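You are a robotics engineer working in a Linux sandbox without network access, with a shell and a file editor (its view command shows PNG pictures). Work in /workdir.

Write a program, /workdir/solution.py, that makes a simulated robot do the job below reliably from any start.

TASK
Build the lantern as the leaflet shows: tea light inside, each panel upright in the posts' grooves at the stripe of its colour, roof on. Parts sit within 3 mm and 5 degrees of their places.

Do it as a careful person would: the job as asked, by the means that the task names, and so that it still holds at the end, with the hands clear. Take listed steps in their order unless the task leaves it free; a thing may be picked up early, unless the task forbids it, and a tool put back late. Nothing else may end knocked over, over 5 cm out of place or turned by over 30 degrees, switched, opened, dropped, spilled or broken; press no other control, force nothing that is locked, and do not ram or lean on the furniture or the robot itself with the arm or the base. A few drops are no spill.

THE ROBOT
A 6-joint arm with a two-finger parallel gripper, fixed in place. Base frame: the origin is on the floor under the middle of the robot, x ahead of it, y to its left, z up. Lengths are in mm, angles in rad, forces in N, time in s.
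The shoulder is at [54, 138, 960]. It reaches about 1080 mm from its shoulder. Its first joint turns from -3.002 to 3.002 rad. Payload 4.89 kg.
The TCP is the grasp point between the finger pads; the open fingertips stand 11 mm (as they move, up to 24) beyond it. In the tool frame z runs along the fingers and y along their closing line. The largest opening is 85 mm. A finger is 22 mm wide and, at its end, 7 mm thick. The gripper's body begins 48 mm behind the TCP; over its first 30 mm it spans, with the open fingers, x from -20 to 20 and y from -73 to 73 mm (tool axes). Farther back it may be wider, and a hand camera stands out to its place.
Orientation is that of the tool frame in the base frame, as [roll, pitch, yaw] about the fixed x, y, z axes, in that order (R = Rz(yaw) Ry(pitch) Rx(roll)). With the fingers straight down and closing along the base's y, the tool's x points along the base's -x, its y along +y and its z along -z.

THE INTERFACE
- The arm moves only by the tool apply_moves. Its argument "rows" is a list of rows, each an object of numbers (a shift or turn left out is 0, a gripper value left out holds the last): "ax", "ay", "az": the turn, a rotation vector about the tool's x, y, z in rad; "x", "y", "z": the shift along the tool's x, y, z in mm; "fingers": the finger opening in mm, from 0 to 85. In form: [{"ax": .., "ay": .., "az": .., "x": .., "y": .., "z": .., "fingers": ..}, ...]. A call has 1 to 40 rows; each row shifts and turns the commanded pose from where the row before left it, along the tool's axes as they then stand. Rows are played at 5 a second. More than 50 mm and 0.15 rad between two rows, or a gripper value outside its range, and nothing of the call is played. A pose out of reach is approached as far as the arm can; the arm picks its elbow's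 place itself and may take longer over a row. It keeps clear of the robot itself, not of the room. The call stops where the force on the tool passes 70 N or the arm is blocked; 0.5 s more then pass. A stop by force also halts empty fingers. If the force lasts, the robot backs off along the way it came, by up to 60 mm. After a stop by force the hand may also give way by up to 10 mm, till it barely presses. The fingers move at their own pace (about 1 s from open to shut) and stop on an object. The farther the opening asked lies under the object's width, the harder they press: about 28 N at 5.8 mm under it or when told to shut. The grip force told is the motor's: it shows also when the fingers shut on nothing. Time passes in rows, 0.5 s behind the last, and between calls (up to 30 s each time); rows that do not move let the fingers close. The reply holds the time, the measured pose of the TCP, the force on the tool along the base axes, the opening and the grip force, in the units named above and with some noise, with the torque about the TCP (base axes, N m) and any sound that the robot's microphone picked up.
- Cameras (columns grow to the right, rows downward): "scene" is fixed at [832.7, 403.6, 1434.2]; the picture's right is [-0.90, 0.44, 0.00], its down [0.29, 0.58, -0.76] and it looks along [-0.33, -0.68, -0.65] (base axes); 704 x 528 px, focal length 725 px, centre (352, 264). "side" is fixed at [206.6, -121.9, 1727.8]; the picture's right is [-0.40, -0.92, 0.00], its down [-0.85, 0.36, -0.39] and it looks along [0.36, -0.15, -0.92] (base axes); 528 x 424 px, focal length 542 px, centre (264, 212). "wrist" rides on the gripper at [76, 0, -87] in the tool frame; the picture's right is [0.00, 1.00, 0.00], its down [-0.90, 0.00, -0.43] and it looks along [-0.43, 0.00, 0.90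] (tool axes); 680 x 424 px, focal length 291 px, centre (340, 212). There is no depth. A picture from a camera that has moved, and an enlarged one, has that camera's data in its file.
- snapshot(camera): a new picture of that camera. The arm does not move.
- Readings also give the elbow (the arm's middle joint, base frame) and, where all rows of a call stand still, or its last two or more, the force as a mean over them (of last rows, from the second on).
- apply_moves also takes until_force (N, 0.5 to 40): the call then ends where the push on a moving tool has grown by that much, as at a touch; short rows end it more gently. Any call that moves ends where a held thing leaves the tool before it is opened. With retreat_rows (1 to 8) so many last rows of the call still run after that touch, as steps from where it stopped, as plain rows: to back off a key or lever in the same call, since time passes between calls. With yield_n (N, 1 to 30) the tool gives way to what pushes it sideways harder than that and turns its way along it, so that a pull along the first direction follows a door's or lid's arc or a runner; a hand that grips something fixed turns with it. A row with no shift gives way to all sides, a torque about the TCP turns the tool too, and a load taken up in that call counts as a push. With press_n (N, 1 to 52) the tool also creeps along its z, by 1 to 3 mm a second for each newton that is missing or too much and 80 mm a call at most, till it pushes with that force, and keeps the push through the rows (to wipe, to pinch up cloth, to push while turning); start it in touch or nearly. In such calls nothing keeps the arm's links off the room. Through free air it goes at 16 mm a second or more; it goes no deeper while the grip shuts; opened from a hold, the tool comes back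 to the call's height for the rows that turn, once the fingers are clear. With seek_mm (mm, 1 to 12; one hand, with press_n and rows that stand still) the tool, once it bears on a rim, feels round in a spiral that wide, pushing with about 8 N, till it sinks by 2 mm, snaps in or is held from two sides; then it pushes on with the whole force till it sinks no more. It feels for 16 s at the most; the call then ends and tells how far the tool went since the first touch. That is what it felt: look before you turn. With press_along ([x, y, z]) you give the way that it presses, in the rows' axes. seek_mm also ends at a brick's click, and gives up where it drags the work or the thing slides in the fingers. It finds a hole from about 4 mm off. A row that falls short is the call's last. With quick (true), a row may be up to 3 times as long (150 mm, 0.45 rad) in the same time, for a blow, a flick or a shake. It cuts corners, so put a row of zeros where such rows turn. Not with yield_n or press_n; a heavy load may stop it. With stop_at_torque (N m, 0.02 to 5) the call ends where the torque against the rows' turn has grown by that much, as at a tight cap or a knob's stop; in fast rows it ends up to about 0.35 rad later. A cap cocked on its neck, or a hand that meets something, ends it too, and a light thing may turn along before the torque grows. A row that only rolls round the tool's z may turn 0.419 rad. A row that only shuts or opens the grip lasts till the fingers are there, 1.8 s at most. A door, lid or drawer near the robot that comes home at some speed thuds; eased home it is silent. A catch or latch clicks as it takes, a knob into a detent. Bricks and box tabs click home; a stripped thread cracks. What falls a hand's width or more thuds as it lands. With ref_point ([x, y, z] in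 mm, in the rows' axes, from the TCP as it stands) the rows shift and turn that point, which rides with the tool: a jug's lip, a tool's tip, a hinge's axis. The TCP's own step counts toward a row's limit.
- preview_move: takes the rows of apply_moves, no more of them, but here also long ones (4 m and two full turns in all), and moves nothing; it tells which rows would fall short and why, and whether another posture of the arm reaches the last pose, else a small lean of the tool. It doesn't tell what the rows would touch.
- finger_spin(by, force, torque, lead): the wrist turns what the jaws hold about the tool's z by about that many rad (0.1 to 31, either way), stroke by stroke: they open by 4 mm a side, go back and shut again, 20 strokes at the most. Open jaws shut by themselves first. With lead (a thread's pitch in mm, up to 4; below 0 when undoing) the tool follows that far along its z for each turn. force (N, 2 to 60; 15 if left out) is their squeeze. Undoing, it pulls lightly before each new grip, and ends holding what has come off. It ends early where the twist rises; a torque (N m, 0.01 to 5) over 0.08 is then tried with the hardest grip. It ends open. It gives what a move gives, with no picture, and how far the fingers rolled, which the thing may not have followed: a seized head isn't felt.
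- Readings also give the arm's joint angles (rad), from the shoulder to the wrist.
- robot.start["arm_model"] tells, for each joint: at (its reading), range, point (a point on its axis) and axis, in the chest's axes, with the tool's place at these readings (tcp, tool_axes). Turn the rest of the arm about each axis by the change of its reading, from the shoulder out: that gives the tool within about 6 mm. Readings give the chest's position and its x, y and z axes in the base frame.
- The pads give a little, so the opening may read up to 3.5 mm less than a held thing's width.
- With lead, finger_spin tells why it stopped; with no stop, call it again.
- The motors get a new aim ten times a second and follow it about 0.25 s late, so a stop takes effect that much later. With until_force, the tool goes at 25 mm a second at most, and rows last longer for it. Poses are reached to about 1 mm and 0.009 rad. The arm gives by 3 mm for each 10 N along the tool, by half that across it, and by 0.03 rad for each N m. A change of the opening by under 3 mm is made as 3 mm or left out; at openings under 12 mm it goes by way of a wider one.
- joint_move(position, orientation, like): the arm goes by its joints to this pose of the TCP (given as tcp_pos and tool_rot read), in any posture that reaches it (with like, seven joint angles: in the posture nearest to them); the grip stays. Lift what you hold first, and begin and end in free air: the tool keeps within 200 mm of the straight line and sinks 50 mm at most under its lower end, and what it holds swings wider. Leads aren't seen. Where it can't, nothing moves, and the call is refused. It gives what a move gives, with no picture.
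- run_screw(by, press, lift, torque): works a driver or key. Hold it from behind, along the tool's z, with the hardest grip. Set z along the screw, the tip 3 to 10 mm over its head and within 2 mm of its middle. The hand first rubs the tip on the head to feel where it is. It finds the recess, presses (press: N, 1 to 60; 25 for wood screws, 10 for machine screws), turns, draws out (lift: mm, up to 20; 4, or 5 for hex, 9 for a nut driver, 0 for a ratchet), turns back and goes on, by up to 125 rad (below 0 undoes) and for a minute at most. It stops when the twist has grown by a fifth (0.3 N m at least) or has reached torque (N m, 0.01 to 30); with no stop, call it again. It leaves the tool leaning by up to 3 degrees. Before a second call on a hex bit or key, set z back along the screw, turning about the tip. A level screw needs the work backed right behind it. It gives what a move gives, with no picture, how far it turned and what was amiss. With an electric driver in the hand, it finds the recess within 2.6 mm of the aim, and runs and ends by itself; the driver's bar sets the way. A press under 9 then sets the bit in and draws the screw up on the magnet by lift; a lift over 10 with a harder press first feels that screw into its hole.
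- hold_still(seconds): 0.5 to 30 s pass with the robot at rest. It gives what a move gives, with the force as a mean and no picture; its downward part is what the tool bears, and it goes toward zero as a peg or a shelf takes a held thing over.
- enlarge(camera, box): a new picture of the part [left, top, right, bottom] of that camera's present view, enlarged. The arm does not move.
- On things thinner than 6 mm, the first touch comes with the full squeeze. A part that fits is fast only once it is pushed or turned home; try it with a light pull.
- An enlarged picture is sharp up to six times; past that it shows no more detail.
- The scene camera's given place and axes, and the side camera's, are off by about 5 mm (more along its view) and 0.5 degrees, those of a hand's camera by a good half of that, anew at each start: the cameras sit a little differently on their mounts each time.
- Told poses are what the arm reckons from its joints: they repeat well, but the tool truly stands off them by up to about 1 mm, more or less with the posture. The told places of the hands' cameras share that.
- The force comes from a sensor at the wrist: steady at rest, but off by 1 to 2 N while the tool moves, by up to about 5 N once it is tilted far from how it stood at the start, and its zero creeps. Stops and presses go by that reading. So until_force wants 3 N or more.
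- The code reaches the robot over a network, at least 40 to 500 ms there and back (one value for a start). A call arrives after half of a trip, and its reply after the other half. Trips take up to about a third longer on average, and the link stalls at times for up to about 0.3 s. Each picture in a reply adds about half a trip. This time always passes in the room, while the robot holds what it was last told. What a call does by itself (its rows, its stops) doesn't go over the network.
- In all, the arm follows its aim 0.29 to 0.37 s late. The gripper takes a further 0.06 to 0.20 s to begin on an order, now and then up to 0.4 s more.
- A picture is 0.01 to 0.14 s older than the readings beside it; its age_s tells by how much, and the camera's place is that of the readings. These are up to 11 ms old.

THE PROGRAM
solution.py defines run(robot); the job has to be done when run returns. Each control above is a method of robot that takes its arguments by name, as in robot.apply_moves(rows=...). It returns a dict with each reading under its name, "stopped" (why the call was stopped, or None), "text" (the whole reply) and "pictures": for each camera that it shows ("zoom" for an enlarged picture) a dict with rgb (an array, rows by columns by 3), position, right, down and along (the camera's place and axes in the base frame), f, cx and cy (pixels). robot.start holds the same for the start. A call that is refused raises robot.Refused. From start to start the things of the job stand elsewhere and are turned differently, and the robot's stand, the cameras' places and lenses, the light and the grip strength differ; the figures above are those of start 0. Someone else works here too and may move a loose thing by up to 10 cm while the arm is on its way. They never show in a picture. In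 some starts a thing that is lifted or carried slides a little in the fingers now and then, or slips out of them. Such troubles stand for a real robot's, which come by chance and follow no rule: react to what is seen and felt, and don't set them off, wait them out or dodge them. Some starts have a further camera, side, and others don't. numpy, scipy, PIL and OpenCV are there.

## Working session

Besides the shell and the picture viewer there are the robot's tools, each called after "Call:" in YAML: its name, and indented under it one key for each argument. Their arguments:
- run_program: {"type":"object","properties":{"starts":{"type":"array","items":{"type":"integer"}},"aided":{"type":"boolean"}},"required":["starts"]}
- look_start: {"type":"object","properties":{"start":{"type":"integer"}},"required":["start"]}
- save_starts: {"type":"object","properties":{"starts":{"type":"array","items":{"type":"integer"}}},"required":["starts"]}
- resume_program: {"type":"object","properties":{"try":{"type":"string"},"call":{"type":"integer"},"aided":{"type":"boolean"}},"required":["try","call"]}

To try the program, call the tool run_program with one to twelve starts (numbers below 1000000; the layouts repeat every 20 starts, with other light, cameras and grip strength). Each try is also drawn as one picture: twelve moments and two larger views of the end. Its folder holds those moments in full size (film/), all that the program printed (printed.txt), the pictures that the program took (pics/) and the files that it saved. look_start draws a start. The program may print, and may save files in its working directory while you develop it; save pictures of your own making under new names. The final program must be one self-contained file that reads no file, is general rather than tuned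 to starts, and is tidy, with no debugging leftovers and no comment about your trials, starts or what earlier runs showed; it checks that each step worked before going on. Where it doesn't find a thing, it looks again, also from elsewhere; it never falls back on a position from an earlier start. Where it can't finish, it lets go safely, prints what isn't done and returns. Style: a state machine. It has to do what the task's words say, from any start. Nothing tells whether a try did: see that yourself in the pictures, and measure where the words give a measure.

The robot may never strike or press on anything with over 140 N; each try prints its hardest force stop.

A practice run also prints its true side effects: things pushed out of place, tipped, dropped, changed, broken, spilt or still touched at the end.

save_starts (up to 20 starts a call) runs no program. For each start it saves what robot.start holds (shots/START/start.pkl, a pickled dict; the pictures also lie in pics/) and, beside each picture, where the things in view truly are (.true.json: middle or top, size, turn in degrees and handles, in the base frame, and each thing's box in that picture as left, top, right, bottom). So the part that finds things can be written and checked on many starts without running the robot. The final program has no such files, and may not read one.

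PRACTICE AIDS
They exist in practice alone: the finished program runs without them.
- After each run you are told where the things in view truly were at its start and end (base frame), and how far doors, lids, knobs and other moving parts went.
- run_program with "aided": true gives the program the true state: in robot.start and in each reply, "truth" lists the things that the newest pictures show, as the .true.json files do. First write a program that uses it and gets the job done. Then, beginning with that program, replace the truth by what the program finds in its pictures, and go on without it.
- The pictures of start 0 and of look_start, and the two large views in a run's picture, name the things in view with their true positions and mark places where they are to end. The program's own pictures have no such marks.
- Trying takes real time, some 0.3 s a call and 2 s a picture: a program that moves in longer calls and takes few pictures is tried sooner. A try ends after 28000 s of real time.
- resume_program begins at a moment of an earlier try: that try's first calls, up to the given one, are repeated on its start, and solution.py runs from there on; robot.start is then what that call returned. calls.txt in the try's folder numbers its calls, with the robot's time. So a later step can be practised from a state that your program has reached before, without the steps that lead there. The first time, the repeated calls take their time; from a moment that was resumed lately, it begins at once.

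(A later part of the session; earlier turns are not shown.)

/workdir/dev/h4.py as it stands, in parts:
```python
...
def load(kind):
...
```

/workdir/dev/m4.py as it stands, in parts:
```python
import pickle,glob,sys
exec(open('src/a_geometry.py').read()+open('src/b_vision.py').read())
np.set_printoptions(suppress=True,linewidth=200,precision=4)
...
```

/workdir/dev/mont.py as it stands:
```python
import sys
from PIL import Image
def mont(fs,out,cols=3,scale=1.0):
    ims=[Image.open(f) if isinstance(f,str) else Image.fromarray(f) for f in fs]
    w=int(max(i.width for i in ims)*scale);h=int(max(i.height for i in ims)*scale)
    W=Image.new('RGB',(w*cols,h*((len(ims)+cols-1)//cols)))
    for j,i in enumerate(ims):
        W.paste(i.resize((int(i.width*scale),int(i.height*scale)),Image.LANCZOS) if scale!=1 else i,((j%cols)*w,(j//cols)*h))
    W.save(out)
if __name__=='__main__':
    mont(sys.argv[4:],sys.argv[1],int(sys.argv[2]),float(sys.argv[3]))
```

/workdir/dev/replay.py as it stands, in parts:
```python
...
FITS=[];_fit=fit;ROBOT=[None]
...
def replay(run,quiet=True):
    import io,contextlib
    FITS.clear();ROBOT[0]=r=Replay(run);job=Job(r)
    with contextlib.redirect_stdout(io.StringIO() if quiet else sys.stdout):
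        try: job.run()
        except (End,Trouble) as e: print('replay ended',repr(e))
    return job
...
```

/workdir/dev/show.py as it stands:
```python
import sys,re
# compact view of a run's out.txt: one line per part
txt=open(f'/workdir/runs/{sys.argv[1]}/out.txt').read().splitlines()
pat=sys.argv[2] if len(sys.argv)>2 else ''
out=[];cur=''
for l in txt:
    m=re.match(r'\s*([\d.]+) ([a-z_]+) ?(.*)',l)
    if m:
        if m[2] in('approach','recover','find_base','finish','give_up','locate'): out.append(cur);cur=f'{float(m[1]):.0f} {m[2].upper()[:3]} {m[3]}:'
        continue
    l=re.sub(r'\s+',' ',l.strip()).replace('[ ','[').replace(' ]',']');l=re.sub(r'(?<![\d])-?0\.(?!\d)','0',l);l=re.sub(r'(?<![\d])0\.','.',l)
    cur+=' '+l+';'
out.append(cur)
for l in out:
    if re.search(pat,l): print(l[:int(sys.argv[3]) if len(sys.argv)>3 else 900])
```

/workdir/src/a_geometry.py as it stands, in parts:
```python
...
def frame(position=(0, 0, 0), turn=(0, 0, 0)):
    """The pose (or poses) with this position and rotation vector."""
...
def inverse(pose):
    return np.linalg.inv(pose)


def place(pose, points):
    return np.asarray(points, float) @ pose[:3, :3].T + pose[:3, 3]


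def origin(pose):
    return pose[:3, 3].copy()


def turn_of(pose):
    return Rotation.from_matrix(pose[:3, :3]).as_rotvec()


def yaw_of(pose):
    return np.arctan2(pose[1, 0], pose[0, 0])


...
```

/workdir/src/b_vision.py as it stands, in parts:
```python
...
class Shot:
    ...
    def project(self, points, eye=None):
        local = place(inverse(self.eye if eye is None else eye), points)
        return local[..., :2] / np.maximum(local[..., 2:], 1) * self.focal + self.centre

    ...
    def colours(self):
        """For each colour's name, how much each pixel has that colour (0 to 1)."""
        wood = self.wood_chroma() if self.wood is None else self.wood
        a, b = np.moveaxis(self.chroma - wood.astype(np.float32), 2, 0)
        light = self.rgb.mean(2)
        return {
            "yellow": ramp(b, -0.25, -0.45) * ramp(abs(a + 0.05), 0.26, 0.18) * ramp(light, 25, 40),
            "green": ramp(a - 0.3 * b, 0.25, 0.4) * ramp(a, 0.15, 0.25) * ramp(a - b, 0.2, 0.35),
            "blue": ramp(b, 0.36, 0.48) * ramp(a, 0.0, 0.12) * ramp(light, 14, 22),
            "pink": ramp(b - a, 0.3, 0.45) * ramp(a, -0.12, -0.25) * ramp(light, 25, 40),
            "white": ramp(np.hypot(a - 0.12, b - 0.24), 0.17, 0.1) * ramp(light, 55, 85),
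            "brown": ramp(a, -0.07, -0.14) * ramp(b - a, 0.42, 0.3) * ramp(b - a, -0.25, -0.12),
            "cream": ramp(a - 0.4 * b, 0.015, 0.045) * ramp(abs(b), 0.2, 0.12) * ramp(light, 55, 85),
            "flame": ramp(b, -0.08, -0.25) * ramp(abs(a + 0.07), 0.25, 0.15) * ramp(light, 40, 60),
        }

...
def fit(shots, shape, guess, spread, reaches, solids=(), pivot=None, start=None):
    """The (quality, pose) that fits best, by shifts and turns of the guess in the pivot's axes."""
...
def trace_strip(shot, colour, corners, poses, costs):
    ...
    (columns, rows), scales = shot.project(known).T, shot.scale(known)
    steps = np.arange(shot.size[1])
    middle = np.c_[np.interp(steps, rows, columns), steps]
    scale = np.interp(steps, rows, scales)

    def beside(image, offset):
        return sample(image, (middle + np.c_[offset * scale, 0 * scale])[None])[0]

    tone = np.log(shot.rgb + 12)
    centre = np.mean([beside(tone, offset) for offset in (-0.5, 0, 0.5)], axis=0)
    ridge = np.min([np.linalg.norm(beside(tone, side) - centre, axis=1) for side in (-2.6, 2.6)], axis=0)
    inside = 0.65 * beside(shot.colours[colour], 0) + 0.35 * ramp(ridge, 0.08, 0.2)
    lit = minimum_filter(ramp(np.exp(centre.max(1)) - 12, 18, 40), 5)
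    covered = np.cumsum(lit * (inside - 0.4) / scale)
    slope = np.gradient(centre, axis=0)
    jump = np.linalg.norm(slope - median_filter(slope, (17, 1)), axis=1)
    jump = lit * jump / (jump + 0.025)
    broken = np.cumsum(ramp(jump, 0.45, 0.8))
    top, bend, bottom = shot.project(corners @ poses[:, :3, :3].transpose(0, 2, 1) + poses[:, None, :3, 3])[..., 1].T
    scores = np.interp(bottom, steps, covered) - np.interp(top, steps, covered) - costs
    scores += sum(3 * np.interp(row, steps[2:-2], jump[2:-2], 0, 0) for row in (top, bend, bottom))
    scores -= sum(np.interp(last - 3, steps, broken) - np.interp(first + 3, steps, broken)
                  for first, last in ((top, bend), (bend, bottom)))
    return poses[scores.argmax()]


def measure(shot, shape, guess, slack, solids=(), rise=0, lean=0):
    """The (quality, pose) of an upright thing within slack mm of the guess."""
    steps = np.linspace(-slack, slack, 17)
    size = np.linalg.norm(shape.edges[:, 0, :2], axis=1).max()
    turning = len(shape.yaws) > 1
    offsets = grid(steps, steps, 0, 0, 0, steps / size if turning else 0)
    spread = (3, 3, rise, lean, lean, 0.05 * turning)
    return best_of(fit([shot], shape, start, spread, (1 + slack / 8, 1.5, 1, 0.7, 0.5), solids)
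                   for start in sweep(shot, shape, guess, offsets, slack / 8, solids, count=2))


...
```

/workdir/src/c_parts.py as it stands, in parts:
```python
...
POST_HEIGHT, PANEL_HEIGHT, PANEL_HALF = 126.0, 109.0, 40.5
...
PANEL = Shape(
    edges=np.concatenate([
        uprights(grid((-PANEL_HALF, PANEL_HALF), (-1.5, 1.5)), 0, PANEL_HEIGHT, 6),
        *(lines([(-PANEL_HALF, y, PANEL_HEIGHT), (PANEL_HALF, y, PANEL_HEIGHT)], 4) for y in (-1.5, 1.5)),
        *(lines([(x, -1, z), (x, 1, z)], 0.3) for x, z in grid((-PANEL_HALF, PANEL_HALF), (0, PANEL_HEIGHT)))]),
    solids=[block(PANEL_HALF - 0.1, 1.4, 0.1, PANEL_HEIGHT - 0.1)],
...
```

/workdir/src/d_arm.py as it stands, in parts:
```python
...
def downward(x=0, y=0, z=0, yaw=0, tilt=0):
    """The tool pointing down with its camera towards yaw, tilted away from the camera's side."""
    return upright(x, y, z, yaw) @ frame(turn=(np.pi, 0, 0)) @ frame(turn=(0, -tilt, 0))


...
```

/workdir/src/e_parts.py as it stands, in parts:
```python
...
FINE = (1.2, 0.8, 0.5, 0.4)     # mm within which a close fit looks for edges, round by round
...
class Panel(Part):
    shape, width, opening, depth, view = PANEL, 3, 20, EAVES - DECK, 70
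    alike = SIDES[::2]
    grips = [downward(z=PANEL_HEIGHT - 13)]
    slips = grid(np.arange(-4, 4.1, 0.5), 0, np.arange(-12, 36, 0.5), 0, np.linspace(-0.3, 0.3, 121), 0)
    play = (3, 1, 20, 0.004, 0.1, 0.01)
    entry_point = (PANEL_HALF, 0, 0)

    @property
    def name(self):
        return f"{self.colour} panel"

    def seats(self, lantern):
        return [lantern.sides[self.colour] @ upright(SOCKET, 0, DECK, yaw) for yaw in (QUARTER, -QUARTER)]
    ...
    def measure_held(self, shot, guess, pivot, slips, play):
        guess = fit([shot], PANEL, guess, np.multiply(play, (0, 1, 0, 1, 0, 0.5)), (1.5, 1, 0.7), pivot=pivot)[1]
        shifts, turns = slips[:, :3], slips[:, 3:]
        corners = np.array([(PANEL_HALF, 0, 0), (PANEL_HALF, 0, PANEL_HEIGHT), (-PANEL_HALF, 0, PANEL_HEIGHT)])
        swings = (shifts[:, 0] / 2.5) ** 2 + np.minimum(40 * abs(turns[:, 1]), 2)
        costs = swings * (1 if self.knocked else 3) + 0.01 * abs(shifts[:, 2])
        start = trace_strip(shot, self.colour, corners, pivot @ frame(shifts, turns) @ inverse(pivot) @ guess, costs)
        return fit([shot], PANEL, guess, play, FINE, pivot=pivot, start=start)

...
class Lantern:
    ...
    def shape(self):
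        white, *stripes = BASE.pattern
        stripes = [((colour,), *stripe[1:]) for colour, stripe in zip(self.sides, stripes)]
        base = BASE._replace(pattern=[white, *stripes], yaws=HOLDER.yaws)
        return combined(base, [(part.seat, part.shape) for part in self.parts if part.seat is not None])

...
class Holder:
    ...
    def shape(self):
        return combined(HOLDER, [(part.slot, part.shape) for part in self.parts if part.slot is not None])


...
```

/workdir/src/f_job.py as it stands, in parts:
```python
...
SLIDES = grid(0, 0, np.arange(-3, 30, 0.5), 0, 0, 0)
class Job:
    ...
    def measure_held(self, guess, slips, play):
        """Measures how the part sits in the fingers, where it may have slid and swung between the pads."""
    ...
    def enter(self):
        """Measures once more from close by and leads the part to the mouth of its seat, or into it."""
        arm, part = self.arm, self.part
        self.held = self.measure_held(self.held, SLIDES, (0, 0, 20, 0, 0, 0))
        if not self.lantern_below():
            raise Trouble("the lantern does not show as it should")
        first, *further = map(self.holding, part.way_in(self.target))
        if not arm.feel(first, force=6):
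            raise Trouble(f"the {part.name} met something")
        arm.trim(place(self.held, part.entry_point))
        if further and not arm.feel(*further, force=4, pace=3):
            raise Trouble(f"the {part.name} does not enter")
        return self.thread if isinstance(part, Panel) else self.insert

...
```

View /workdir/pics/a.png

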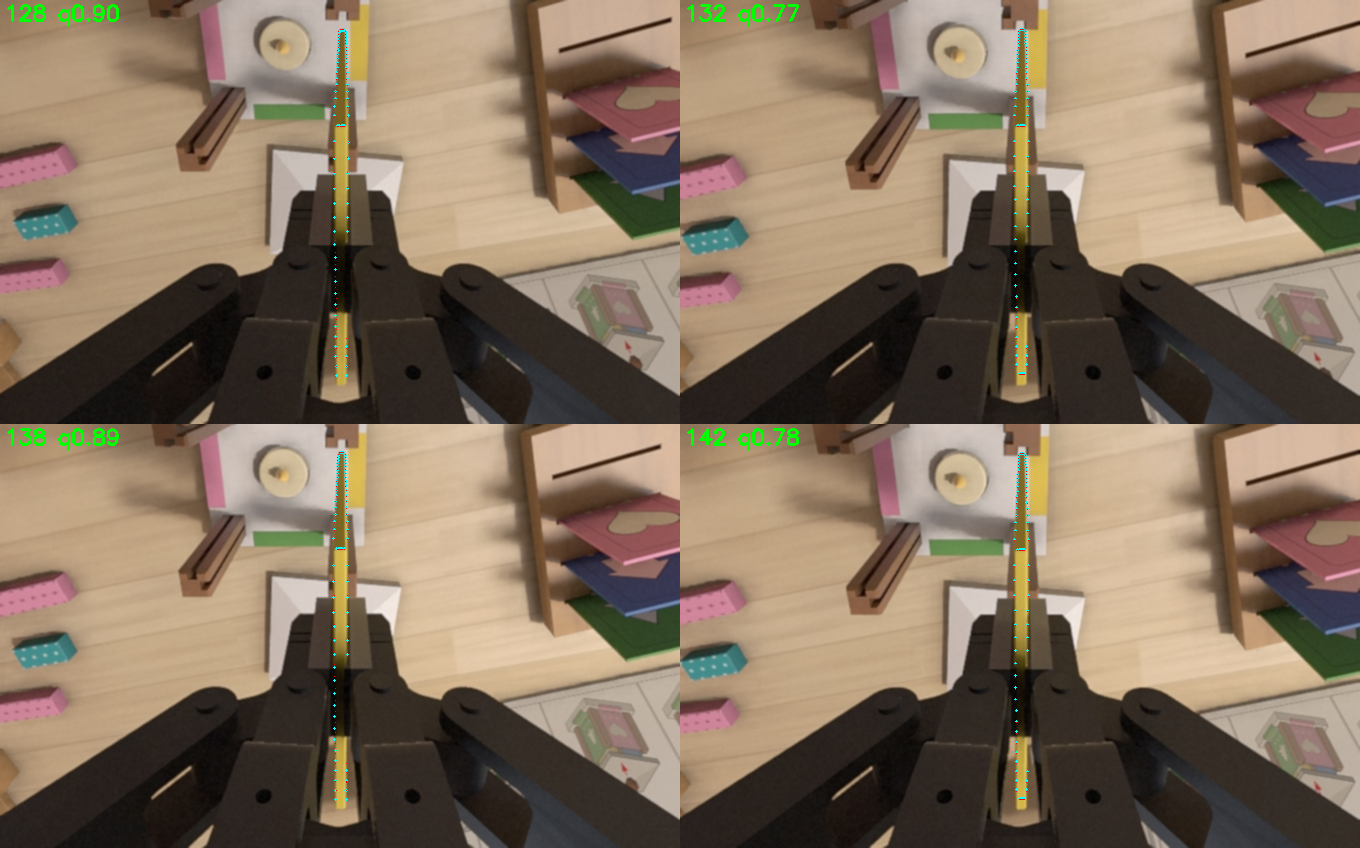

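```bash
cd /workdir && cat dev/h3.py; cat dev/h8.py; cat dev/lib.py
```

```text
"""adds the held-part pictures of runs (made with the present call sequence) to dev/held3.pkl"""
exec(open('/workdir/dev/replay.py').read().split("if __name__")[0])
import os
D=pickle.load(open('dev/held3.pkl','rb')) if os.path.exists('dev/held3.pkl') else []
_mh=Job.measure_held
def mh(s,guess,slips,play):
    try: return _mh(s,guess,slips,play)
    finally:
        sh=[f for f in FITS if f['pivot'] is not None][-1]['shots'][0]
        if isinstance(s.part,Panel): D.append(dict(run=run,n=ROBOT[0].n,low=slips is SLIDES,kind=type(s.part).__name__,colour=s.part.colour,nom=s.gripped,held=s.held,sh={k:(v.astype(np.float16) if k=='rgb' else v) for k,v in sh.__dict__.items() if k not in('chroma','colours')}))
Job.measure_held=mh
for run in sys.argv[1:]: replay(run)
pickle.dump(D,open('dev/held3.pkl','wb'));print(len(D))
exec(open('/workdir/dev/h4.py').read().split("if __name__")[0])
D=load('Panel');ims=[];line=''
sel=[int(a) for a in sys.argv[1:]] or range(len(D));R={}
for i in sel:
    d=D[i];d['i']=i;sh=d['sh'];part=Panel();part.colour=d['colour']
    pivot=downward(*place(sh.tool,(0,0,8)),yaw_of(sh.tool));g=sh.tool@d['nom']
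    q,p=part.measure_held(sh,g,pivot,part.slips,part.play)
    ch=inverse(pivot)@p@inverse(g)@pivot;R[i]=(ch[0,3],ch[2,3],turn_of(ch)[1]*1000)
    if abs(R[i][1]-1)>1.5 or abs(R[i][2])>12 or sys.argv[1:]: line+='%d: %.1f %.1f %.0f | '%(i,*R[i])
    ims.append(strip(d,[p]))
print(line);mont(ims[-44:] if not sys.argv[1:] else ims,'pics/a.png',22)
import pickle,glob,sys,time
sys.path.insert(0,'/workdir/dev')
exec(''.join(open(f).read() for f in sorted(glob.glob('/workdir/src/[a-z]_*.py'))))
from mont import mont
from layouts import layout
np.set_printoptions(suppress=True,linewidth=200,precision=3)
def tp(t,z=None): return upright(*t['centre'][:2],t['foot_top_z'][0] if z is None else z,np.radians(t['yaw']))
def draw(im,sh,pts,col=(255,0,0),r=1):
    for u in sh.project(pts):
        if np.all(np.abs(u)<5000):
            if r: cv2.circle(im,tuple(np.rint(u).astype(int).tolist()),r,col,-1)
            elif 0<=u[0]<im.shape[1]-1 and 0<=u[1]<im.shape[0]-1: im[int(round(u[1])),int(round(u[0]))]=col
    return im
```

```bash
cd /workdir && cat dev/h4.py | head -30; cat > dev/h9.py <<'E'
exec(open('/workdir/dev/replay.py').read().split("if __name__")[0])
replay('023_start9')
ims=[]
for c in (128,138):
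  fs=[f for f in FITS if f['call']==c]
  f=fs[-1];sh=f['shots'][0]
  for nm,p in (('start',f['guess']),('fit',f['pose'])):
    d=inverse(f['pivot'])@p;print(c,nm,origin(d).round(1),turn_of(d@inverse(inverse(f['pivot'])@fs[0]['guess']))*1000)
  cs=np.array([(PANEL_HALF,0,0),(PANEL_HALF,0,PANEL_HEIGHT),(-PANEL_HALF,0,PANEL_HEIGHT)])
  print('nominal',sh.project(place(fs[0]['guess'],cs))[:,1],'start',sh.project(place(f['guess'],cs))[:,1],'fit',sh.project(place(f['pose'],cs))[:,1])
  im=(255*(sh.rgb/255)**.7).astype(np.uint8)
  for u in sh.project(place(f['pose'],cs)):
    x,y=int(u[0]),int(u[1]);cr=cv2.resize(im[max(y-20,0):y+20,x-20:x+20],None,fx=6,fy=6,interpolation=cv2.INTER_CUBIC)
    yy=int((u[1]-max(y-20,0)+.5)*6);cv2.line(cr,(0,yy),(60,yy),(255,0,0),1);ims.append(cr)
mont(ims,'pics/a.png',6)
E
python3 dev/h9.py
```

```text
exec(open('/workdir/dev/lib.py').read())
def load(kind):
    out=[]
    for f in ('held','held2','held3'):
        for d in pickle.load(open(f'dev/{f}.pkl','rb')):
            if d['kind']!=kind or d.get('tag')=='lifted': continue
            sh=Shot.__new__(Shot);sh.__dict__.update(d['sh']);sh.rgb=sh.rgb.astype(np.float32);d['sh']=sh
            sh.covers[0]=carried(sh.tool,[block(14,42,-130,-50)])[0]
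            if f=='held' and kind=='Panel':
                nom=d['nom'].copy();nom[1,3]=0;nom[:3,:3]=nom[:3,:3].round();d['nom']=nom@upright(yaw=0 if nom[0,0]>0 else np.pi)
            out.append(d)
    return out
def strip(d,poses=()):
    sh=d['sh'];c=int(sh.project(place(sh.tool,(40,0,20)))[0]);im=(255*(sh.rgb/255)**.6).astype(np.uint8)
    for p in poses:
        for u in sh.project(place(p,[(40.5,0,0),(40.5,0,109),(-40.5,0,109)])): cv2.line(im,(c+14,int(round(u[1]))),(c+24,int(round(u[1]))),(255,0,0),1)
    im=cv2.resize(im[:,c-24:c+24],None,fx=1.25,fy=1.6,interpolation=cv2.INTER_CUBIC);cv2.putText(im,str(d['i']),(0,670),0,.5,(0,255,255),1);return im
if __name__=='__main__':
    D=load('Panel')
    for i,d in enumerate(D): d['i']=i
    mont([strip(d) for d in D],'pics/a.png',30);print(len(D))
128 start [-0.2 -0.6 88.9] [ 2.493 -5.    -2.662]
128 fit [-0.6 -0.7 92.6] [ 3.953  7.043 -3.505]
nominal [ 29.35  128.505 388.639] start [ 29.614 124.745 384.097] fit [ 28.935 125.807 374.516]
138 start [ 1.   0.4 88.9] [ 2.541 -5.    -2.782]
138 fit [ 0.8  0.3 92.3] [ 3.912  6.137 -3.769]
nominal [ 28.081 127.562 388.548] start [ 28.389 123.885 384.033] fit [ 27.652 124.716 375.114]
```

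View /workdir/pics/a.png

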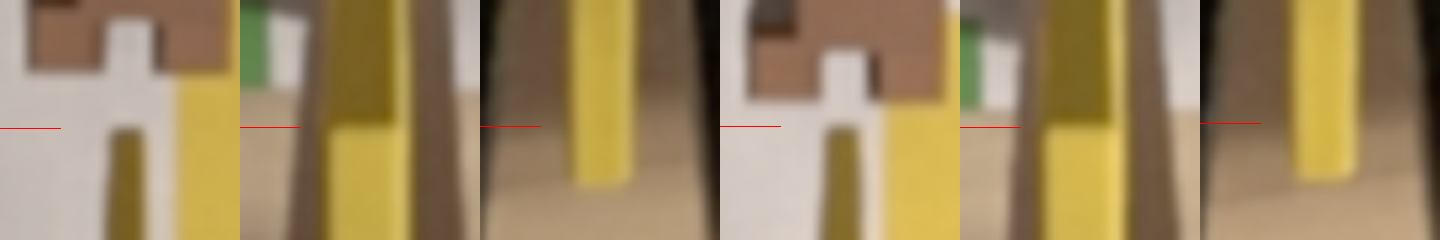

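```bash
cd /workdir && time python3 dev/h3.py 023_start8 023_start9 023_start10 023_start13 023_start14 && cat > dev/h10.py <<'E'
exec(open('/workdir/dev/h4.py').read().split("if __name__")[0])
D=load('Panel');_ts=trace_strip;T=[None]
def trace_strip(*a):
    T[0]=_ts(*a);return T[0]
R=[]
for i,d in enumerate(D):
    sh=d['sh'];part=Panel();part.colour=d['colour']
    pivot=downward(*place(sh.tool,(0,0,8)),yaw_of(sh.tool));g=sh.tool@d['nom']
    q,p=part.measure_held(sh,g,pivot,part.slips,part.play);t=T[0]
    ps=[t,p]+[fit([sh],PANEL,t,s,FINE,pivot=pivot)[1] for s in [(0.3,1,0.3,.004,.003,.01),(0.15,1,0.15,.004,.0015,.01)]]
    row=[]
    for p in ps:
        f=inverse(pivot)@p;f0=inverse(pivot)@g
        e=place(f,(0,0,0))-place(f0,(0,0,0));row.append([e[0],e[2],turn_of(f@inverse(f0))[1]*1000])
    R.append(row)
    if np.abs(np.array(row[0])-row[1])[:2].max()>1.0: print(i,d.get('run'),d.get('n'),np.round(row,1).tolist())
R=np.array(R);np.save('dev/h10.npy',R)
m=(abs(R[:,0,1]-.5)<2.2)&(abs(R[:,0,2])<15)
print(m.sum(),len(m));print('mean',R[m].mean(0).round(2).tolist());print('sd',R[m].std(0).round(2).tolist())
E
time python3 dev/h10.py
```

```text
103
0 0 141 [[0.0, 2.5, 0.0], [-0.4, 5.9, 8.9], [0.1, 2.5, 0.5], [0.0, 2.5, 0.3]]
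1 0 143 [[1.0, 1.5, -0.0], [-0.2, -1.8, -9.6], [0.9, 1.6, -1.2], [1.0, 1.5, -0.3]]
2 0 145 [[1.5, 2.5, 0.0], [3.2, 6.1, 10.9], [1.5, 2.5, 0.8], [1.5, 2.5, 0.4]]
3 0 153 [[14.8, -1.3, 220.0], [7.4, -1.4, 150.6], [14.8, -1.3, 219.9], [14.8, -1.3, 220.0]]
4 0 160 [[20.2, -20.8, 295.0], [10.2, -14.3, 201.6], [20.3, -20.8, 294.6], [20.3, -20.8, 294.8]]
5 0 168 [[1.5, -12.0, -0.0], [7.9, -7.9, 96.2], [1.5, -12.0, 0.1], [1.5, -12.0, 0.0]]
6 0 175 [[19.9, -18.3, 250.0], [2.3, 1.7, 29.4], [19.9, -18.3, 250.0], [19.9, -18.3, 250.0]]
8 2 151 [[0.6, 16.6, -10.0], [1.5, 15.4, -4.2], [0.4, 16.5, -10.5], [0.6, 16.6, -9.8]]
10 2 160 [[22.2, -14.8, 300.0], [19.8, -10.8, 288.9], [22.2, -14.8, 301.4], [22.2, -14.8, 300.3]]
11 2 168 [[16.7, -26.3, 300.0], [10.4, -16.2, 239.5], [16.6, -26.3, 300.5], [16.7, -26.3, 300.3]]
12 2 176 [[16.8, -30.7, 300.0], [10.4, -16.0, 240.9], [16.7, -30.7, 300.8], [16.7, -30.7, 300.4]]
27 5 145 [[-0.5, 1.5, -0.0], [-0.1, 0.4, -1.9], [-0.3, 1.5, 0.6], [-0.4, 1.5, 0.2]]
28 5 152 [[9.6, -2.6, 110.0], [4.2, 0.3, 80.2], [9.4, -2.8, 109.8], [9.6, -2.7, 110.1]]
59 018_start6 141 [[-0.0, 2.0, -0.0], [-0.2, 4.9, 7.8], [-0.0, 2.0, 0.4], [-0.0, 2.0, 0.2]]
60 018_start6 148 [[-0.5, 2.5, -0.0], [0.3, 4.8, 14.1], [-0.6, 2.5, 0.1], [-0.5, 2.5, 0.1]]
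63 018_start6 161 [[-0.0, 1.0, 0.0], [-0.0, 4.3, 12.6], [0.2, 1.0, 1.7], [0.0, 1.0, 0.4]]
64 018_start6 167 [[0.0, 1.0, -0.0], [0.2, 4.2, 13.9], [-0.1, 1.0, 0.2], [-0.0, 1.0, 0.2]]
88 018_start12 159 [[-1.0, 4.0, 0.0], [0.8, 5.0, 16.4], [-1.0, 4.0, -0.2], [-1.0, 4.0, -0.1]]
89 018_start12 165 [[1.0, 1.0, -0.0], [-1.3, 2.3, -19.7], [1.0, 1.0, -0.3], [1.0, 1.0, -0.2]]
91 018_start12 174 [[9.5, -1.0, 125.0], [7.9, -0.4, 113.2], [9.5, -1.0, 123.9], [9.5, -1.0, 124.7]]
97 018_start12 204 [[20.7, -10.4, 235.0], [20.5, -8.3, 244.1], [20.7, -10.3, 234.3], [20.7, -10.3, 234.6]]
111 023_start9 128 [[-0.4, 1.5, -5.0], [-0.8, 5.2, 7.1], [-0.3, 1.5, -3.3], [-0.4, 1.5, -4.6]]
112 023_start9 132 [[-0.4, 1.5, -5.0], [-0.8, 5.3, 7.6], [-0.3, 1.5, -3.3], [-0.4, 1.5, -4.6]]
113 023_start9 138 [[-0.4, 1.5, -5.0], [-0.6, 4.9, 6.2], [-0.3, 1.5, -3.3], [-0.4, 1.5, -4.6]]
114 023_start9 142 [[-0.4, 1.5, -5.0], [-0.8, 5.9, 8.6], [-0.3, 1.5, -3.3], [-0.4, 1.5, -4.6]]
115 023_start9 148 [[-0.4, 1.5, -5.0], [-0.8, 5.9, 8.1], [-0.3, 1.5, -3.3], [-0.4, 1.5, -4.6]]
116 023_start9 152 [[-0.4, 1.5, -5.0], [-0.8, 5.6, 7.7], [-0.3, 1.5, -3.3], [-0.4, 1.5, -4.6]]
117 023_start9 158 [[-0.4, 1.5, -5.0], [-0.8, 5.7, 8.4], [-0.3, 1.5, -3.3], [-0.4, 1.5, -4.6]]
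118 023_start9 162 [[-0.4, 1.5, -5.0], [-0.7, 6.0, 9.7], [-0.3, 1.5, -3.3], [-0.4, 1.5, -4.6]]
119 023_start9 168 [[-0.4, 1.5, -5.0], [-0.8, 5.9, 8.9], [-0.3, 1.5, -3.3], [-0.4, 1.5, -4.6]]
120 023_start9 172 [[-0.4, 1.5, -5.0], [-0.7, 5.8, 9.7], [-0.3, 1.5, -3.3], [-0.4, 1.5, -4.7]]
121 023_start9 178 [[-0.4, 1.5, -5.0], [-0.8, 5.7, 8.5], [-0.3, 1.5, -3.3], [-0.4, 1.5, -4.6]]
139 023_start13 135 [[-0.5, 1.0, 0.0], [-2.6, 1.4, -15.2], [-0.6, 0.9, -0.7], [-0.5, 1.0, -0.1]]
142 023_start13 158 [[-1.4, 1.0, -10.0], [-2.4, 1.2, -17.0], [-1.6, 0.9, -11.5], [-1.4, 1.0, -10.1]]
145 023_start13 181 [[-1.9, 1.5, -10.0], [-3.0, 2.0, -16.2], [-1.9, 1.5, -9.8], [-1.9, 1.5, -9.9]]
151 023_start14 142 [[-3.0, 13.0, 0.0], [-2.7, 7.3, -13.8], [-3.4, 12.9, -0.9], [-3.1, 13.0, -0.2]]
154 023_start14 165 [[-0.9, 2.0, -5.0], [-2.3, 2.3, -12.8], [-1.2, 1.8, -5.7], [-1.0, 1.9, -5.0]]
121 161
mean [[-0.32, 0.97, -2.02], [-0.38, 1.35, -0.83], [-0.34, 0.93, -1.89], [-0.33, 0.96, -1.99]]
sd [[0.68, 0.71, 3.72], [0.86, 1.79, 6.66], [0.68, 0.71, 3.78], [0.68, 0.71, 3.7]]
real	1m2.026s
user	1m0.436s
sys	0m2.339s

real	0m29.860s
user	0m26.178s
sys	0m3.759s
```

```bash
cd /workdir && python3 - <<'E'
import re
s=open('src/e_parts.py').read()
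s=s.replace('''        start = trace_strip(shot, self.colour, corners, pivot @ frame(shifts, turns) @ inverse(pivot) @ guess, costs)
        return fit([shot], PANEL, guess, play, FINE, pivot=pivot, start=start)''','''        traced = trace_strip(shot, self.colour, corners, pivot @ frame(shifts, turns) @ inverse(pivot) @ guess, costs)
        return fit([shot], PANEL, traced, play, FINE, pivot=pivot)''')
s=s.replace("play = (3, 1, 20, 0.004, 0.1, 0.01)","play = (0.3, 1, 0.3, 0.004, 0.003, 0.01)")
open('src/e_parts.py','w').write(s)
s=open('src/f_job.py').read()
s=s.replace("self.measure_held(self.held, SLIDES, (0, 0, 20, 0, 0, 0))","self.measure_held(self.held, SLIDES, np.multiply(part.play, (0, 0, 1, 0, 0, 0)))")
open('src/f_job.py','w').write(s)
E
python3 dev/h8.py 3 4 5 6 10 11 12 28 88 89 91 97 111 139 142 145 151 154 59 60 63 0
```

```text
3: 0.0 11.0 220 | 4: 0.1 -5.0 295 | 5: 1.5 -12.0 0 | 6: -0.0 -9.5 250 | 10: -0.1 -1.0 301 | 11: -1.6 -7.5 301 | 12: -1.7 -12.0 301 | 28: -0.2 -1.6 110 | 88: -0.9 4.0 -0 | 89: 1.1 1.0 -0 | 91: -1.4 -0.0 124 | 97: 0.0 -9.0 234 | 111: -0.0 1.5 -3 | 139: -0.5 0.9 -1 | 142: -0.6 0.9 -11 | 145: -1.0 1.5 -10 | 151: -3.3 12.9 -1 | 154: -0.7 1.8 -6 | 59: -0.0 2.0 0 | 60: -0.6 2.5 0 | 63: 0.0 1.0 2 | 0: 0.0 2.5 1 | 
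```

View /workdir/pics/a.png

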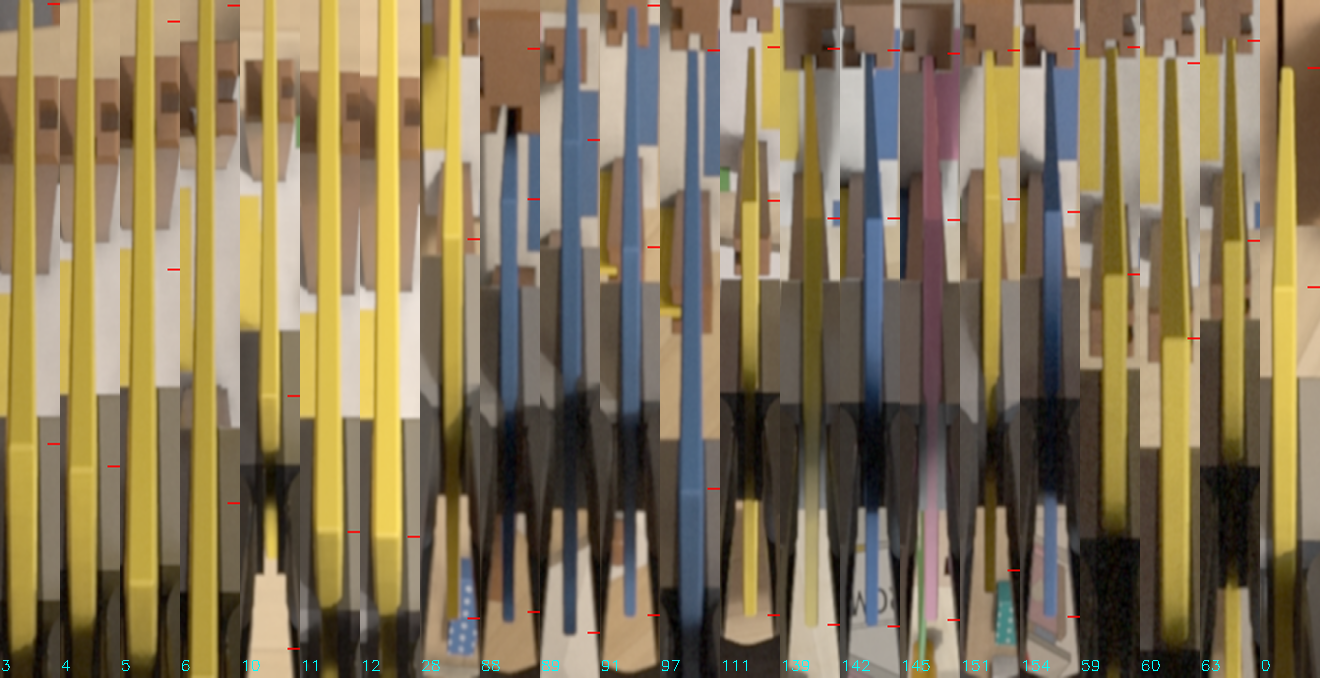

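```bash
cd /workdir && cat > dev/h11.py <<'E'
exec(open('/workdir/dev/h4.py').read().split("if __name__")[0])
import inspect
D=load('Panel');src=open('src/b_vision.py').read();src=src[src.index('def trace_strip'):src.index('def measure(')]
exec(src.replace("    return poses[scores.argmax()]","    G.update(locals());return poses[scores.argmax()]"));G={}
ims=[]
for i in map(int,sys.argv[1:]):
    d=D[i];sh=d['sh'];part=Panel();part.colour=d['colour']
    pivot=downward(*place(sh.tool,(0,0,8)),yaw_of(sh.tool));g=sh.tool@d['nom']
    q,p=part.measure_held(sh,g,pivot,part.slips,part.play)
    im=(255*(sh.rgb/255)**.6).astype(np.uint8);c=int(G['middle'][200,0]);S=2
    cr=cv2.resize(im[:,c-30:c+30],None,fx=S,fy=S,interpolation=cv2.INTER_CUBIC);pl=np.zeros((cr.shape[0],200,3),np.uint8)
    for y in range(0,len(G['steps']),6): cr[S*y,int((G['middle'][y,0]-c+30.5)*S)]=(255,0,0)
    for v,col,o in((G['inside'],(255,255,0),0),(G['jump'],(0,255,255),70),(G['lit'],(255,0,255),140)):
        cv2.polylines(pl,[np.c_[o+v*55,G['steps']*S].astype(np.int32)],False,col)
    b=G['scores'].argmax()
    for r in(G['top'][b],G['bend'][b],G['bottom'][b]): cv2.line(cr,(90,int(r*S)),(120,int(r*S)),(255,0,0))
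    ims.append(np.hstack([cr,pl]))
mont(ims,'pics/a.png',4)
E
python3 dev/h11.py 151 88 149 150
```

```text
(no output)
```

View /workdir/pics/a.png

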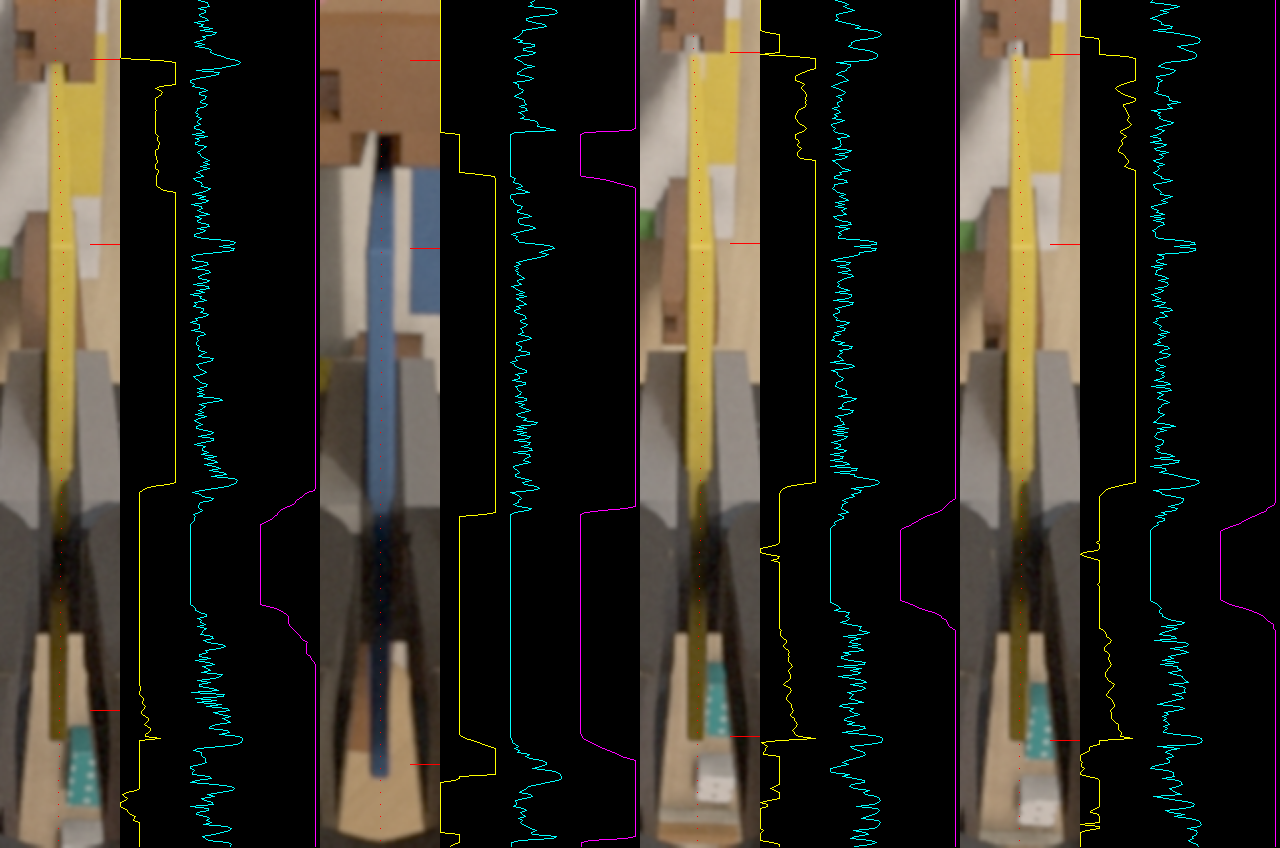

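```bash
cd /workdir && cat > dev/h12.py <<'E'
exec(open('/workdir/dev/h4.py').read().split("if __name__")[0])
import os
D=load('Panel');R=[]
for i,d in enumerate(D):
    sh=d['sh'];part=Panel();part.colour=d['colour']
    pivot=downward(*place(sh.tool,(0,0,8)),yaw_of(sh.tool));g=sh.tool@d['nom']
    q,p=part.measure_held(sh,g,pivot,part.slips,part.play)
    f=inverse(pivot)@p;f0=inverse(pivot)@g;e=origin(f)-origin(f0);R.append([e[0],e[2],turn_of(f@inverse(f0))[1]*1000,q])
R=np.array(R)
if os.path.exists('dev/h12.npy'):
    O=np.load('dev/h12.npy')
    for i in range(min(len(O),len(R))):
        if abs(O[i]-R[i])[:2].max()>.7: print(i,O[i].round(1),R[i].round(1))
if sys.argv[1:]: np.save('dev/h12.npy',R)
m=(abs(R[:,1]-.5)<2.2)&(abs(R[:,2])<15);print(m.sum(),len(m),R[m].mean(0).round(2),R[m].std(0).round(2),'min q',np.sort(R[:,3])[:8].round(2))
print(' '.join('%d:%.1f,%.1f,%.0f'%(i,*R[i,:3]) for i in np.flatnonzero(~m) if i>50))
E
python3 dev/h12.py save; sed -i 's/0.26, 0.18) \* ramp(light, 25, 40)/0.26, 0.18) * ramp(light, 14, 22)/; s/ramp(a, -0.12, -0.25) \* ramp(light, 25, 40)/ramp(a, -0.12, -0.25) * ramp(light, 14, 22)/' src/b_vision.py; python3 dev/h12.py
```

```text
119 161 [-0.32  0.93 -1.66  0.84] [0.66 0.7  3.36 0.08] min q [0.5  0.59 0.6  0.63 0.64 0.64 0.64 0.66]
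51:-0.7,27.4,-1 76:0.0,3.5,-1 77:0.1,3.5,-0 78:0.1,6.5,-5 79:0.1,6.5,-5 88:-1.0,4.0,-0 91:9.5,-1.0,124 92:9.2,0.3,120 93:18.5,-1.9,244 94:18.5,0.5,244 95:20.5,0.4,270 96:20.7,-10.6,237 97:20.7,-10.3,234 98:19.6,0.9,230 133:-2.3,1.9,-16 149:-0.0,6.5,-1 150:-0.3,6.0,-5 151:-3.4,12.9,-1 157:-3.7,2.0,-20
151 [-3.4 12.9 -0.9  0.8] [-2.5 10.5 -6.3  0.8]
157 [ -3.7   2.  -20.2   0.7] [ -2.    1.1 -10.6   0.9]
120 161 [-0.33  0.94 -1.73  0.84] [0.68 0.69 3.44 0.08] min q [0.5  0.59 0.6  0.63 0.64 0.64 0.64 0.66]
51:-0.7,27.4,-1 76:0.0,3.5,-1 77:0.1,3.5,-0 78:0.1,6.5,-5 79:0.1,6.5,-5 88:-1.0,4.0,-0 91:9.5,-1.0,124 92:9.2,0.3,120 93:18.5,-1.9,244 94:18.5,0.5,244 95:20.5,0.4,270 96:20.7,-10.6,237 97:20.7,-10.3,234 98:19.6,0.9,230 133:-2.3,1.9,-16 149:-0.0,6.5,-1 150:-0.3,6.0,-5 151:-2.5,10.5,-6
```

```bash
cd /workdir && python3 dev/h12.py save >/dev/null; sed -i 's/    tone = np.log(shot.rgb + 12)/    tone = np.log(shot.rgb + 30)/; s/ramp(np.exp(centre.max(1)) - 12, 18, 40)/ramp(np.exp(centre.max(1)) - 30, 18, 40)/' src/b_vision.py; python3 dev/h12.py
```

```text
3 [ 14.8  -1.3 219.9   1. ] [ 15.1 -12.6 224.8   0.8]
5 [  1.5 -12.    0.1   0.6] [  0.5 -12.    0.1   0.6]
8 [  0.4  16.5 -10.5   0.8] [ 1.2 16.5 -3.9  0.7]
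12 [ 16.7 -30.7 300.8   0.6] [ 16.3 -21.2 300.2   0.8]
24 [-1.1 -0.2  0.1  0.7] [-0.2 -0.6  5.5  0.7]
46 [-1.5 27.9 -4.7  0.7] [-0.8 27.5  0.9  0.7]
60 [-0.6  2.5  0.1  0.7] [ 0.6 -0.   1.3  0.8]
63 [0.2 1.  1.7 0.7] [ 0.5 -0.   0.8  0.7]
88 [-1.   4.  -0.2  0.5] [-1.   2.5 -5.5  0.5]
95 [ 20.5   0.4 269.6   0.9] [ 19.4   0.8 210.2   0.9]
107 [-3.   1.5 -9.7  0.9] [-0.3  0.6  7.   0.9]
151 [-2.5 10.5 -6.3  0.8] [ -2.5   7.4 -17.    1. ]
121 161 [-0.23  0.86 -1.2   0.85] [0.63 0.7  3.49 0.09] min q [0.52 0.57 0.62 0.63 0.64 0.64 0.64 0.67]
51:-0.7,27.4,-1 76:0.0,3.5,-1 77:0.3,3.0,-1 78:0.1,6.5,-5 79:0.1,6.5,-5 91:9.5,-1.0,124 92:9.6,-0.1,121 93:19.0,-2.4,245 94:18.5,0.5,244 95:19.4,0.8,210 96:20.7,-10.6,237 97:20.7,-10.3,234 98:19.4,1.0,225 133:-2.3,1.9,-16 149:-0.3,6.0,-5 150:-0.3,6.0,-5 151:-2.5,7.4,-17
```

```bash
cd /workdir && for s in 023_start8 023_start10 023_start14 018_start6 018_start7; do python3 dev/show.py $s 'roof' 400; done; python3 dev/show.py 023_start13 'panel' 330; ls runs/023_start11/pics | tail -4; tail -5 runs/023_start11/calls.txt
```

```text
306 APP roof: FOUND roof .91 [425. -575. 735.] 70; #215 part .98 [.4 .8 0] [0 0 0]; w 23.5 39.9; #221 held .92 [.4 0 -.5] [5. 1. 3.]; L .69 [-.2 -.6] 0; slide .91 .0; L .9 [.5 3.1] 0; in [-.1 .2 .9] [0 1. 0] [-.4, -.6, 2.1]; #231 check .99 [-2. .3 .6] [0 0 0];
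354 APP roof: FOUND roof .97 [520. -457. 736.] 53; #230 part .99 [.8 2.2 0] [0 0 0]; w 24.0 44.1; #236 held .87 [.3 0 -.7] [2. -2. -1.]; L .78 [.3 -.3] 1; slide .88 -.0; L .9 [.1 .4] 0; in [-.5 -.3 .4] [1. -4. 1.] [-.4, -.3, 1.6]; #246 check .97 [-.5 .3 .4] [0 0 -1.];
305 APP roof: FOUND roof .92 [510. -568. 735.] 57; #222 part .98 [-1.9 -.2 0] [0 0 1.]; w 23.7 22.0; #228 held .85 [.6 .1 .9] [22. -3. -3.]; L .74 [-.5 .5] 1; slide .85 .0; L 1.0 [-2. .1] 0; in [-.6 .1 .5] [0 -1. 1.] [.8, .5, 3.0]; #238 check .94 [-.5 -.2 .8] [0 0 -6.];
354 APP roof: FOUND roof .94 [487. -607. 735.] 39; #267 part .99 [.5 -.6 0] [0 0 0]; w 24.1 40.9; #273 held .88 [-.3 -.1 -.8] [-1. -2. 2.]; L .61 [.1 .1]; slide .89 .0; L .9 [-.8 .2]; in [-.4 -.1 -.4] [1. 3. -1.] [.3, .3, -.3]; #283 check .99 [.3 -.5 -1.4] [0 0 0];
362 APP roof: FOUND roof .95 [435. -442. 735.] 20; #234 part .99 [-1.3 -1.3 0] [0 0 0]; w 23.9 21.4; #240 held .9 [1.2 0 -.2] [-1. -1. -3.]; L .66 [.1 -.3]; slide .89 -.0; L .74 [.5 .3]; in [0 -.5 -.5] [3. 3. -2.] [-.1, .0, -.4]; #250 check 1.0 [-.9 -1. -1.5] [0 0 -2.];
203 APP yellow panel: H .7 [.6 -.7]; #121 part .76 [-.3 .1 0] [3. 0 3.]; w 2.7 27.5; #127 held .98 [-.2 -.1 .4] [0 0 2.]; L .84 [1.4 .2] 1; slide .96 .0; L .86 [0 -.1] 1; #135 held .99 [-1.1 0 1.1] [0 -15. -2.]; drag .3; in [-.4 .8 -.6] [0 0 -3.] [.2, .6, .4]; #141 check .66 [.1 .1 2.] [-1. 1. 0];
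247 APP blue panel: H .81 [-.1 -.1]; #144 part .81 [-.3 0 0] [0 0 3.]; w 2.7 27.6; #150 held .77 [0 0 .4] [-1. -3. 1.]; L .76 [-1.7 -.2] 4; slide .73 .1; L .79 [0 0] 5; #158 held .81 [-.9 0 .7] [2. -14. -1.]; drag .2; in [-.6 -.3 0] [2. 6. 1.] [.2, .6, -.1]; #164 check .78 [-.1 -.1 .4] [0 -2. 0];
291 APP pink panel: H .77 [-.1 .2]; #167 part .78 [-.3 .1 0] [3. 0 3.]; w 2.7 27.8; #173 held .87 [-.1 -.1 .6] [2. -1. -2.]; L .8 [1.6 .3] 1; slide .95 -.1; L .76 [0 -.2] 1; #181 held .85 [-1.4 0 1.5] [1. -16. 1.]; drag -.2; in [.1 -.2 -.7] [1. 2. -1.] [.3, .4, 1.7]; #187 check .95 [0 0 -1.6] [0 0 0];
335 APP green panel: H .87 [-.1 -.3]; #190 part .74 [-.4 -.1 0] [2. 0 3.]; w 2.7 27.3; #196 held .9 [-.2 0 1.] [3. -3. 2.]; L .74 [-1.7 -.3] 3; slide .88 -.0; L .77 [-.1 .4] 3; #204 held .95 [-.8 0 .6] [0 -12. 1.]; drag .2; in [-.3 -.3 .1] [0 -1. 1.] [.1, .3, -.1]; #210 check .81 [0 -.1 -2.4] [0 0 0];
043_scene.json
043_scene.png
045_wrist.json
045_wrist.png
34 49.1 s apply_moves
35 49.1 s snapshot
36 49.2 s snapshot
37 50.8 s apply_moves
38 50.8 s snapshot
```

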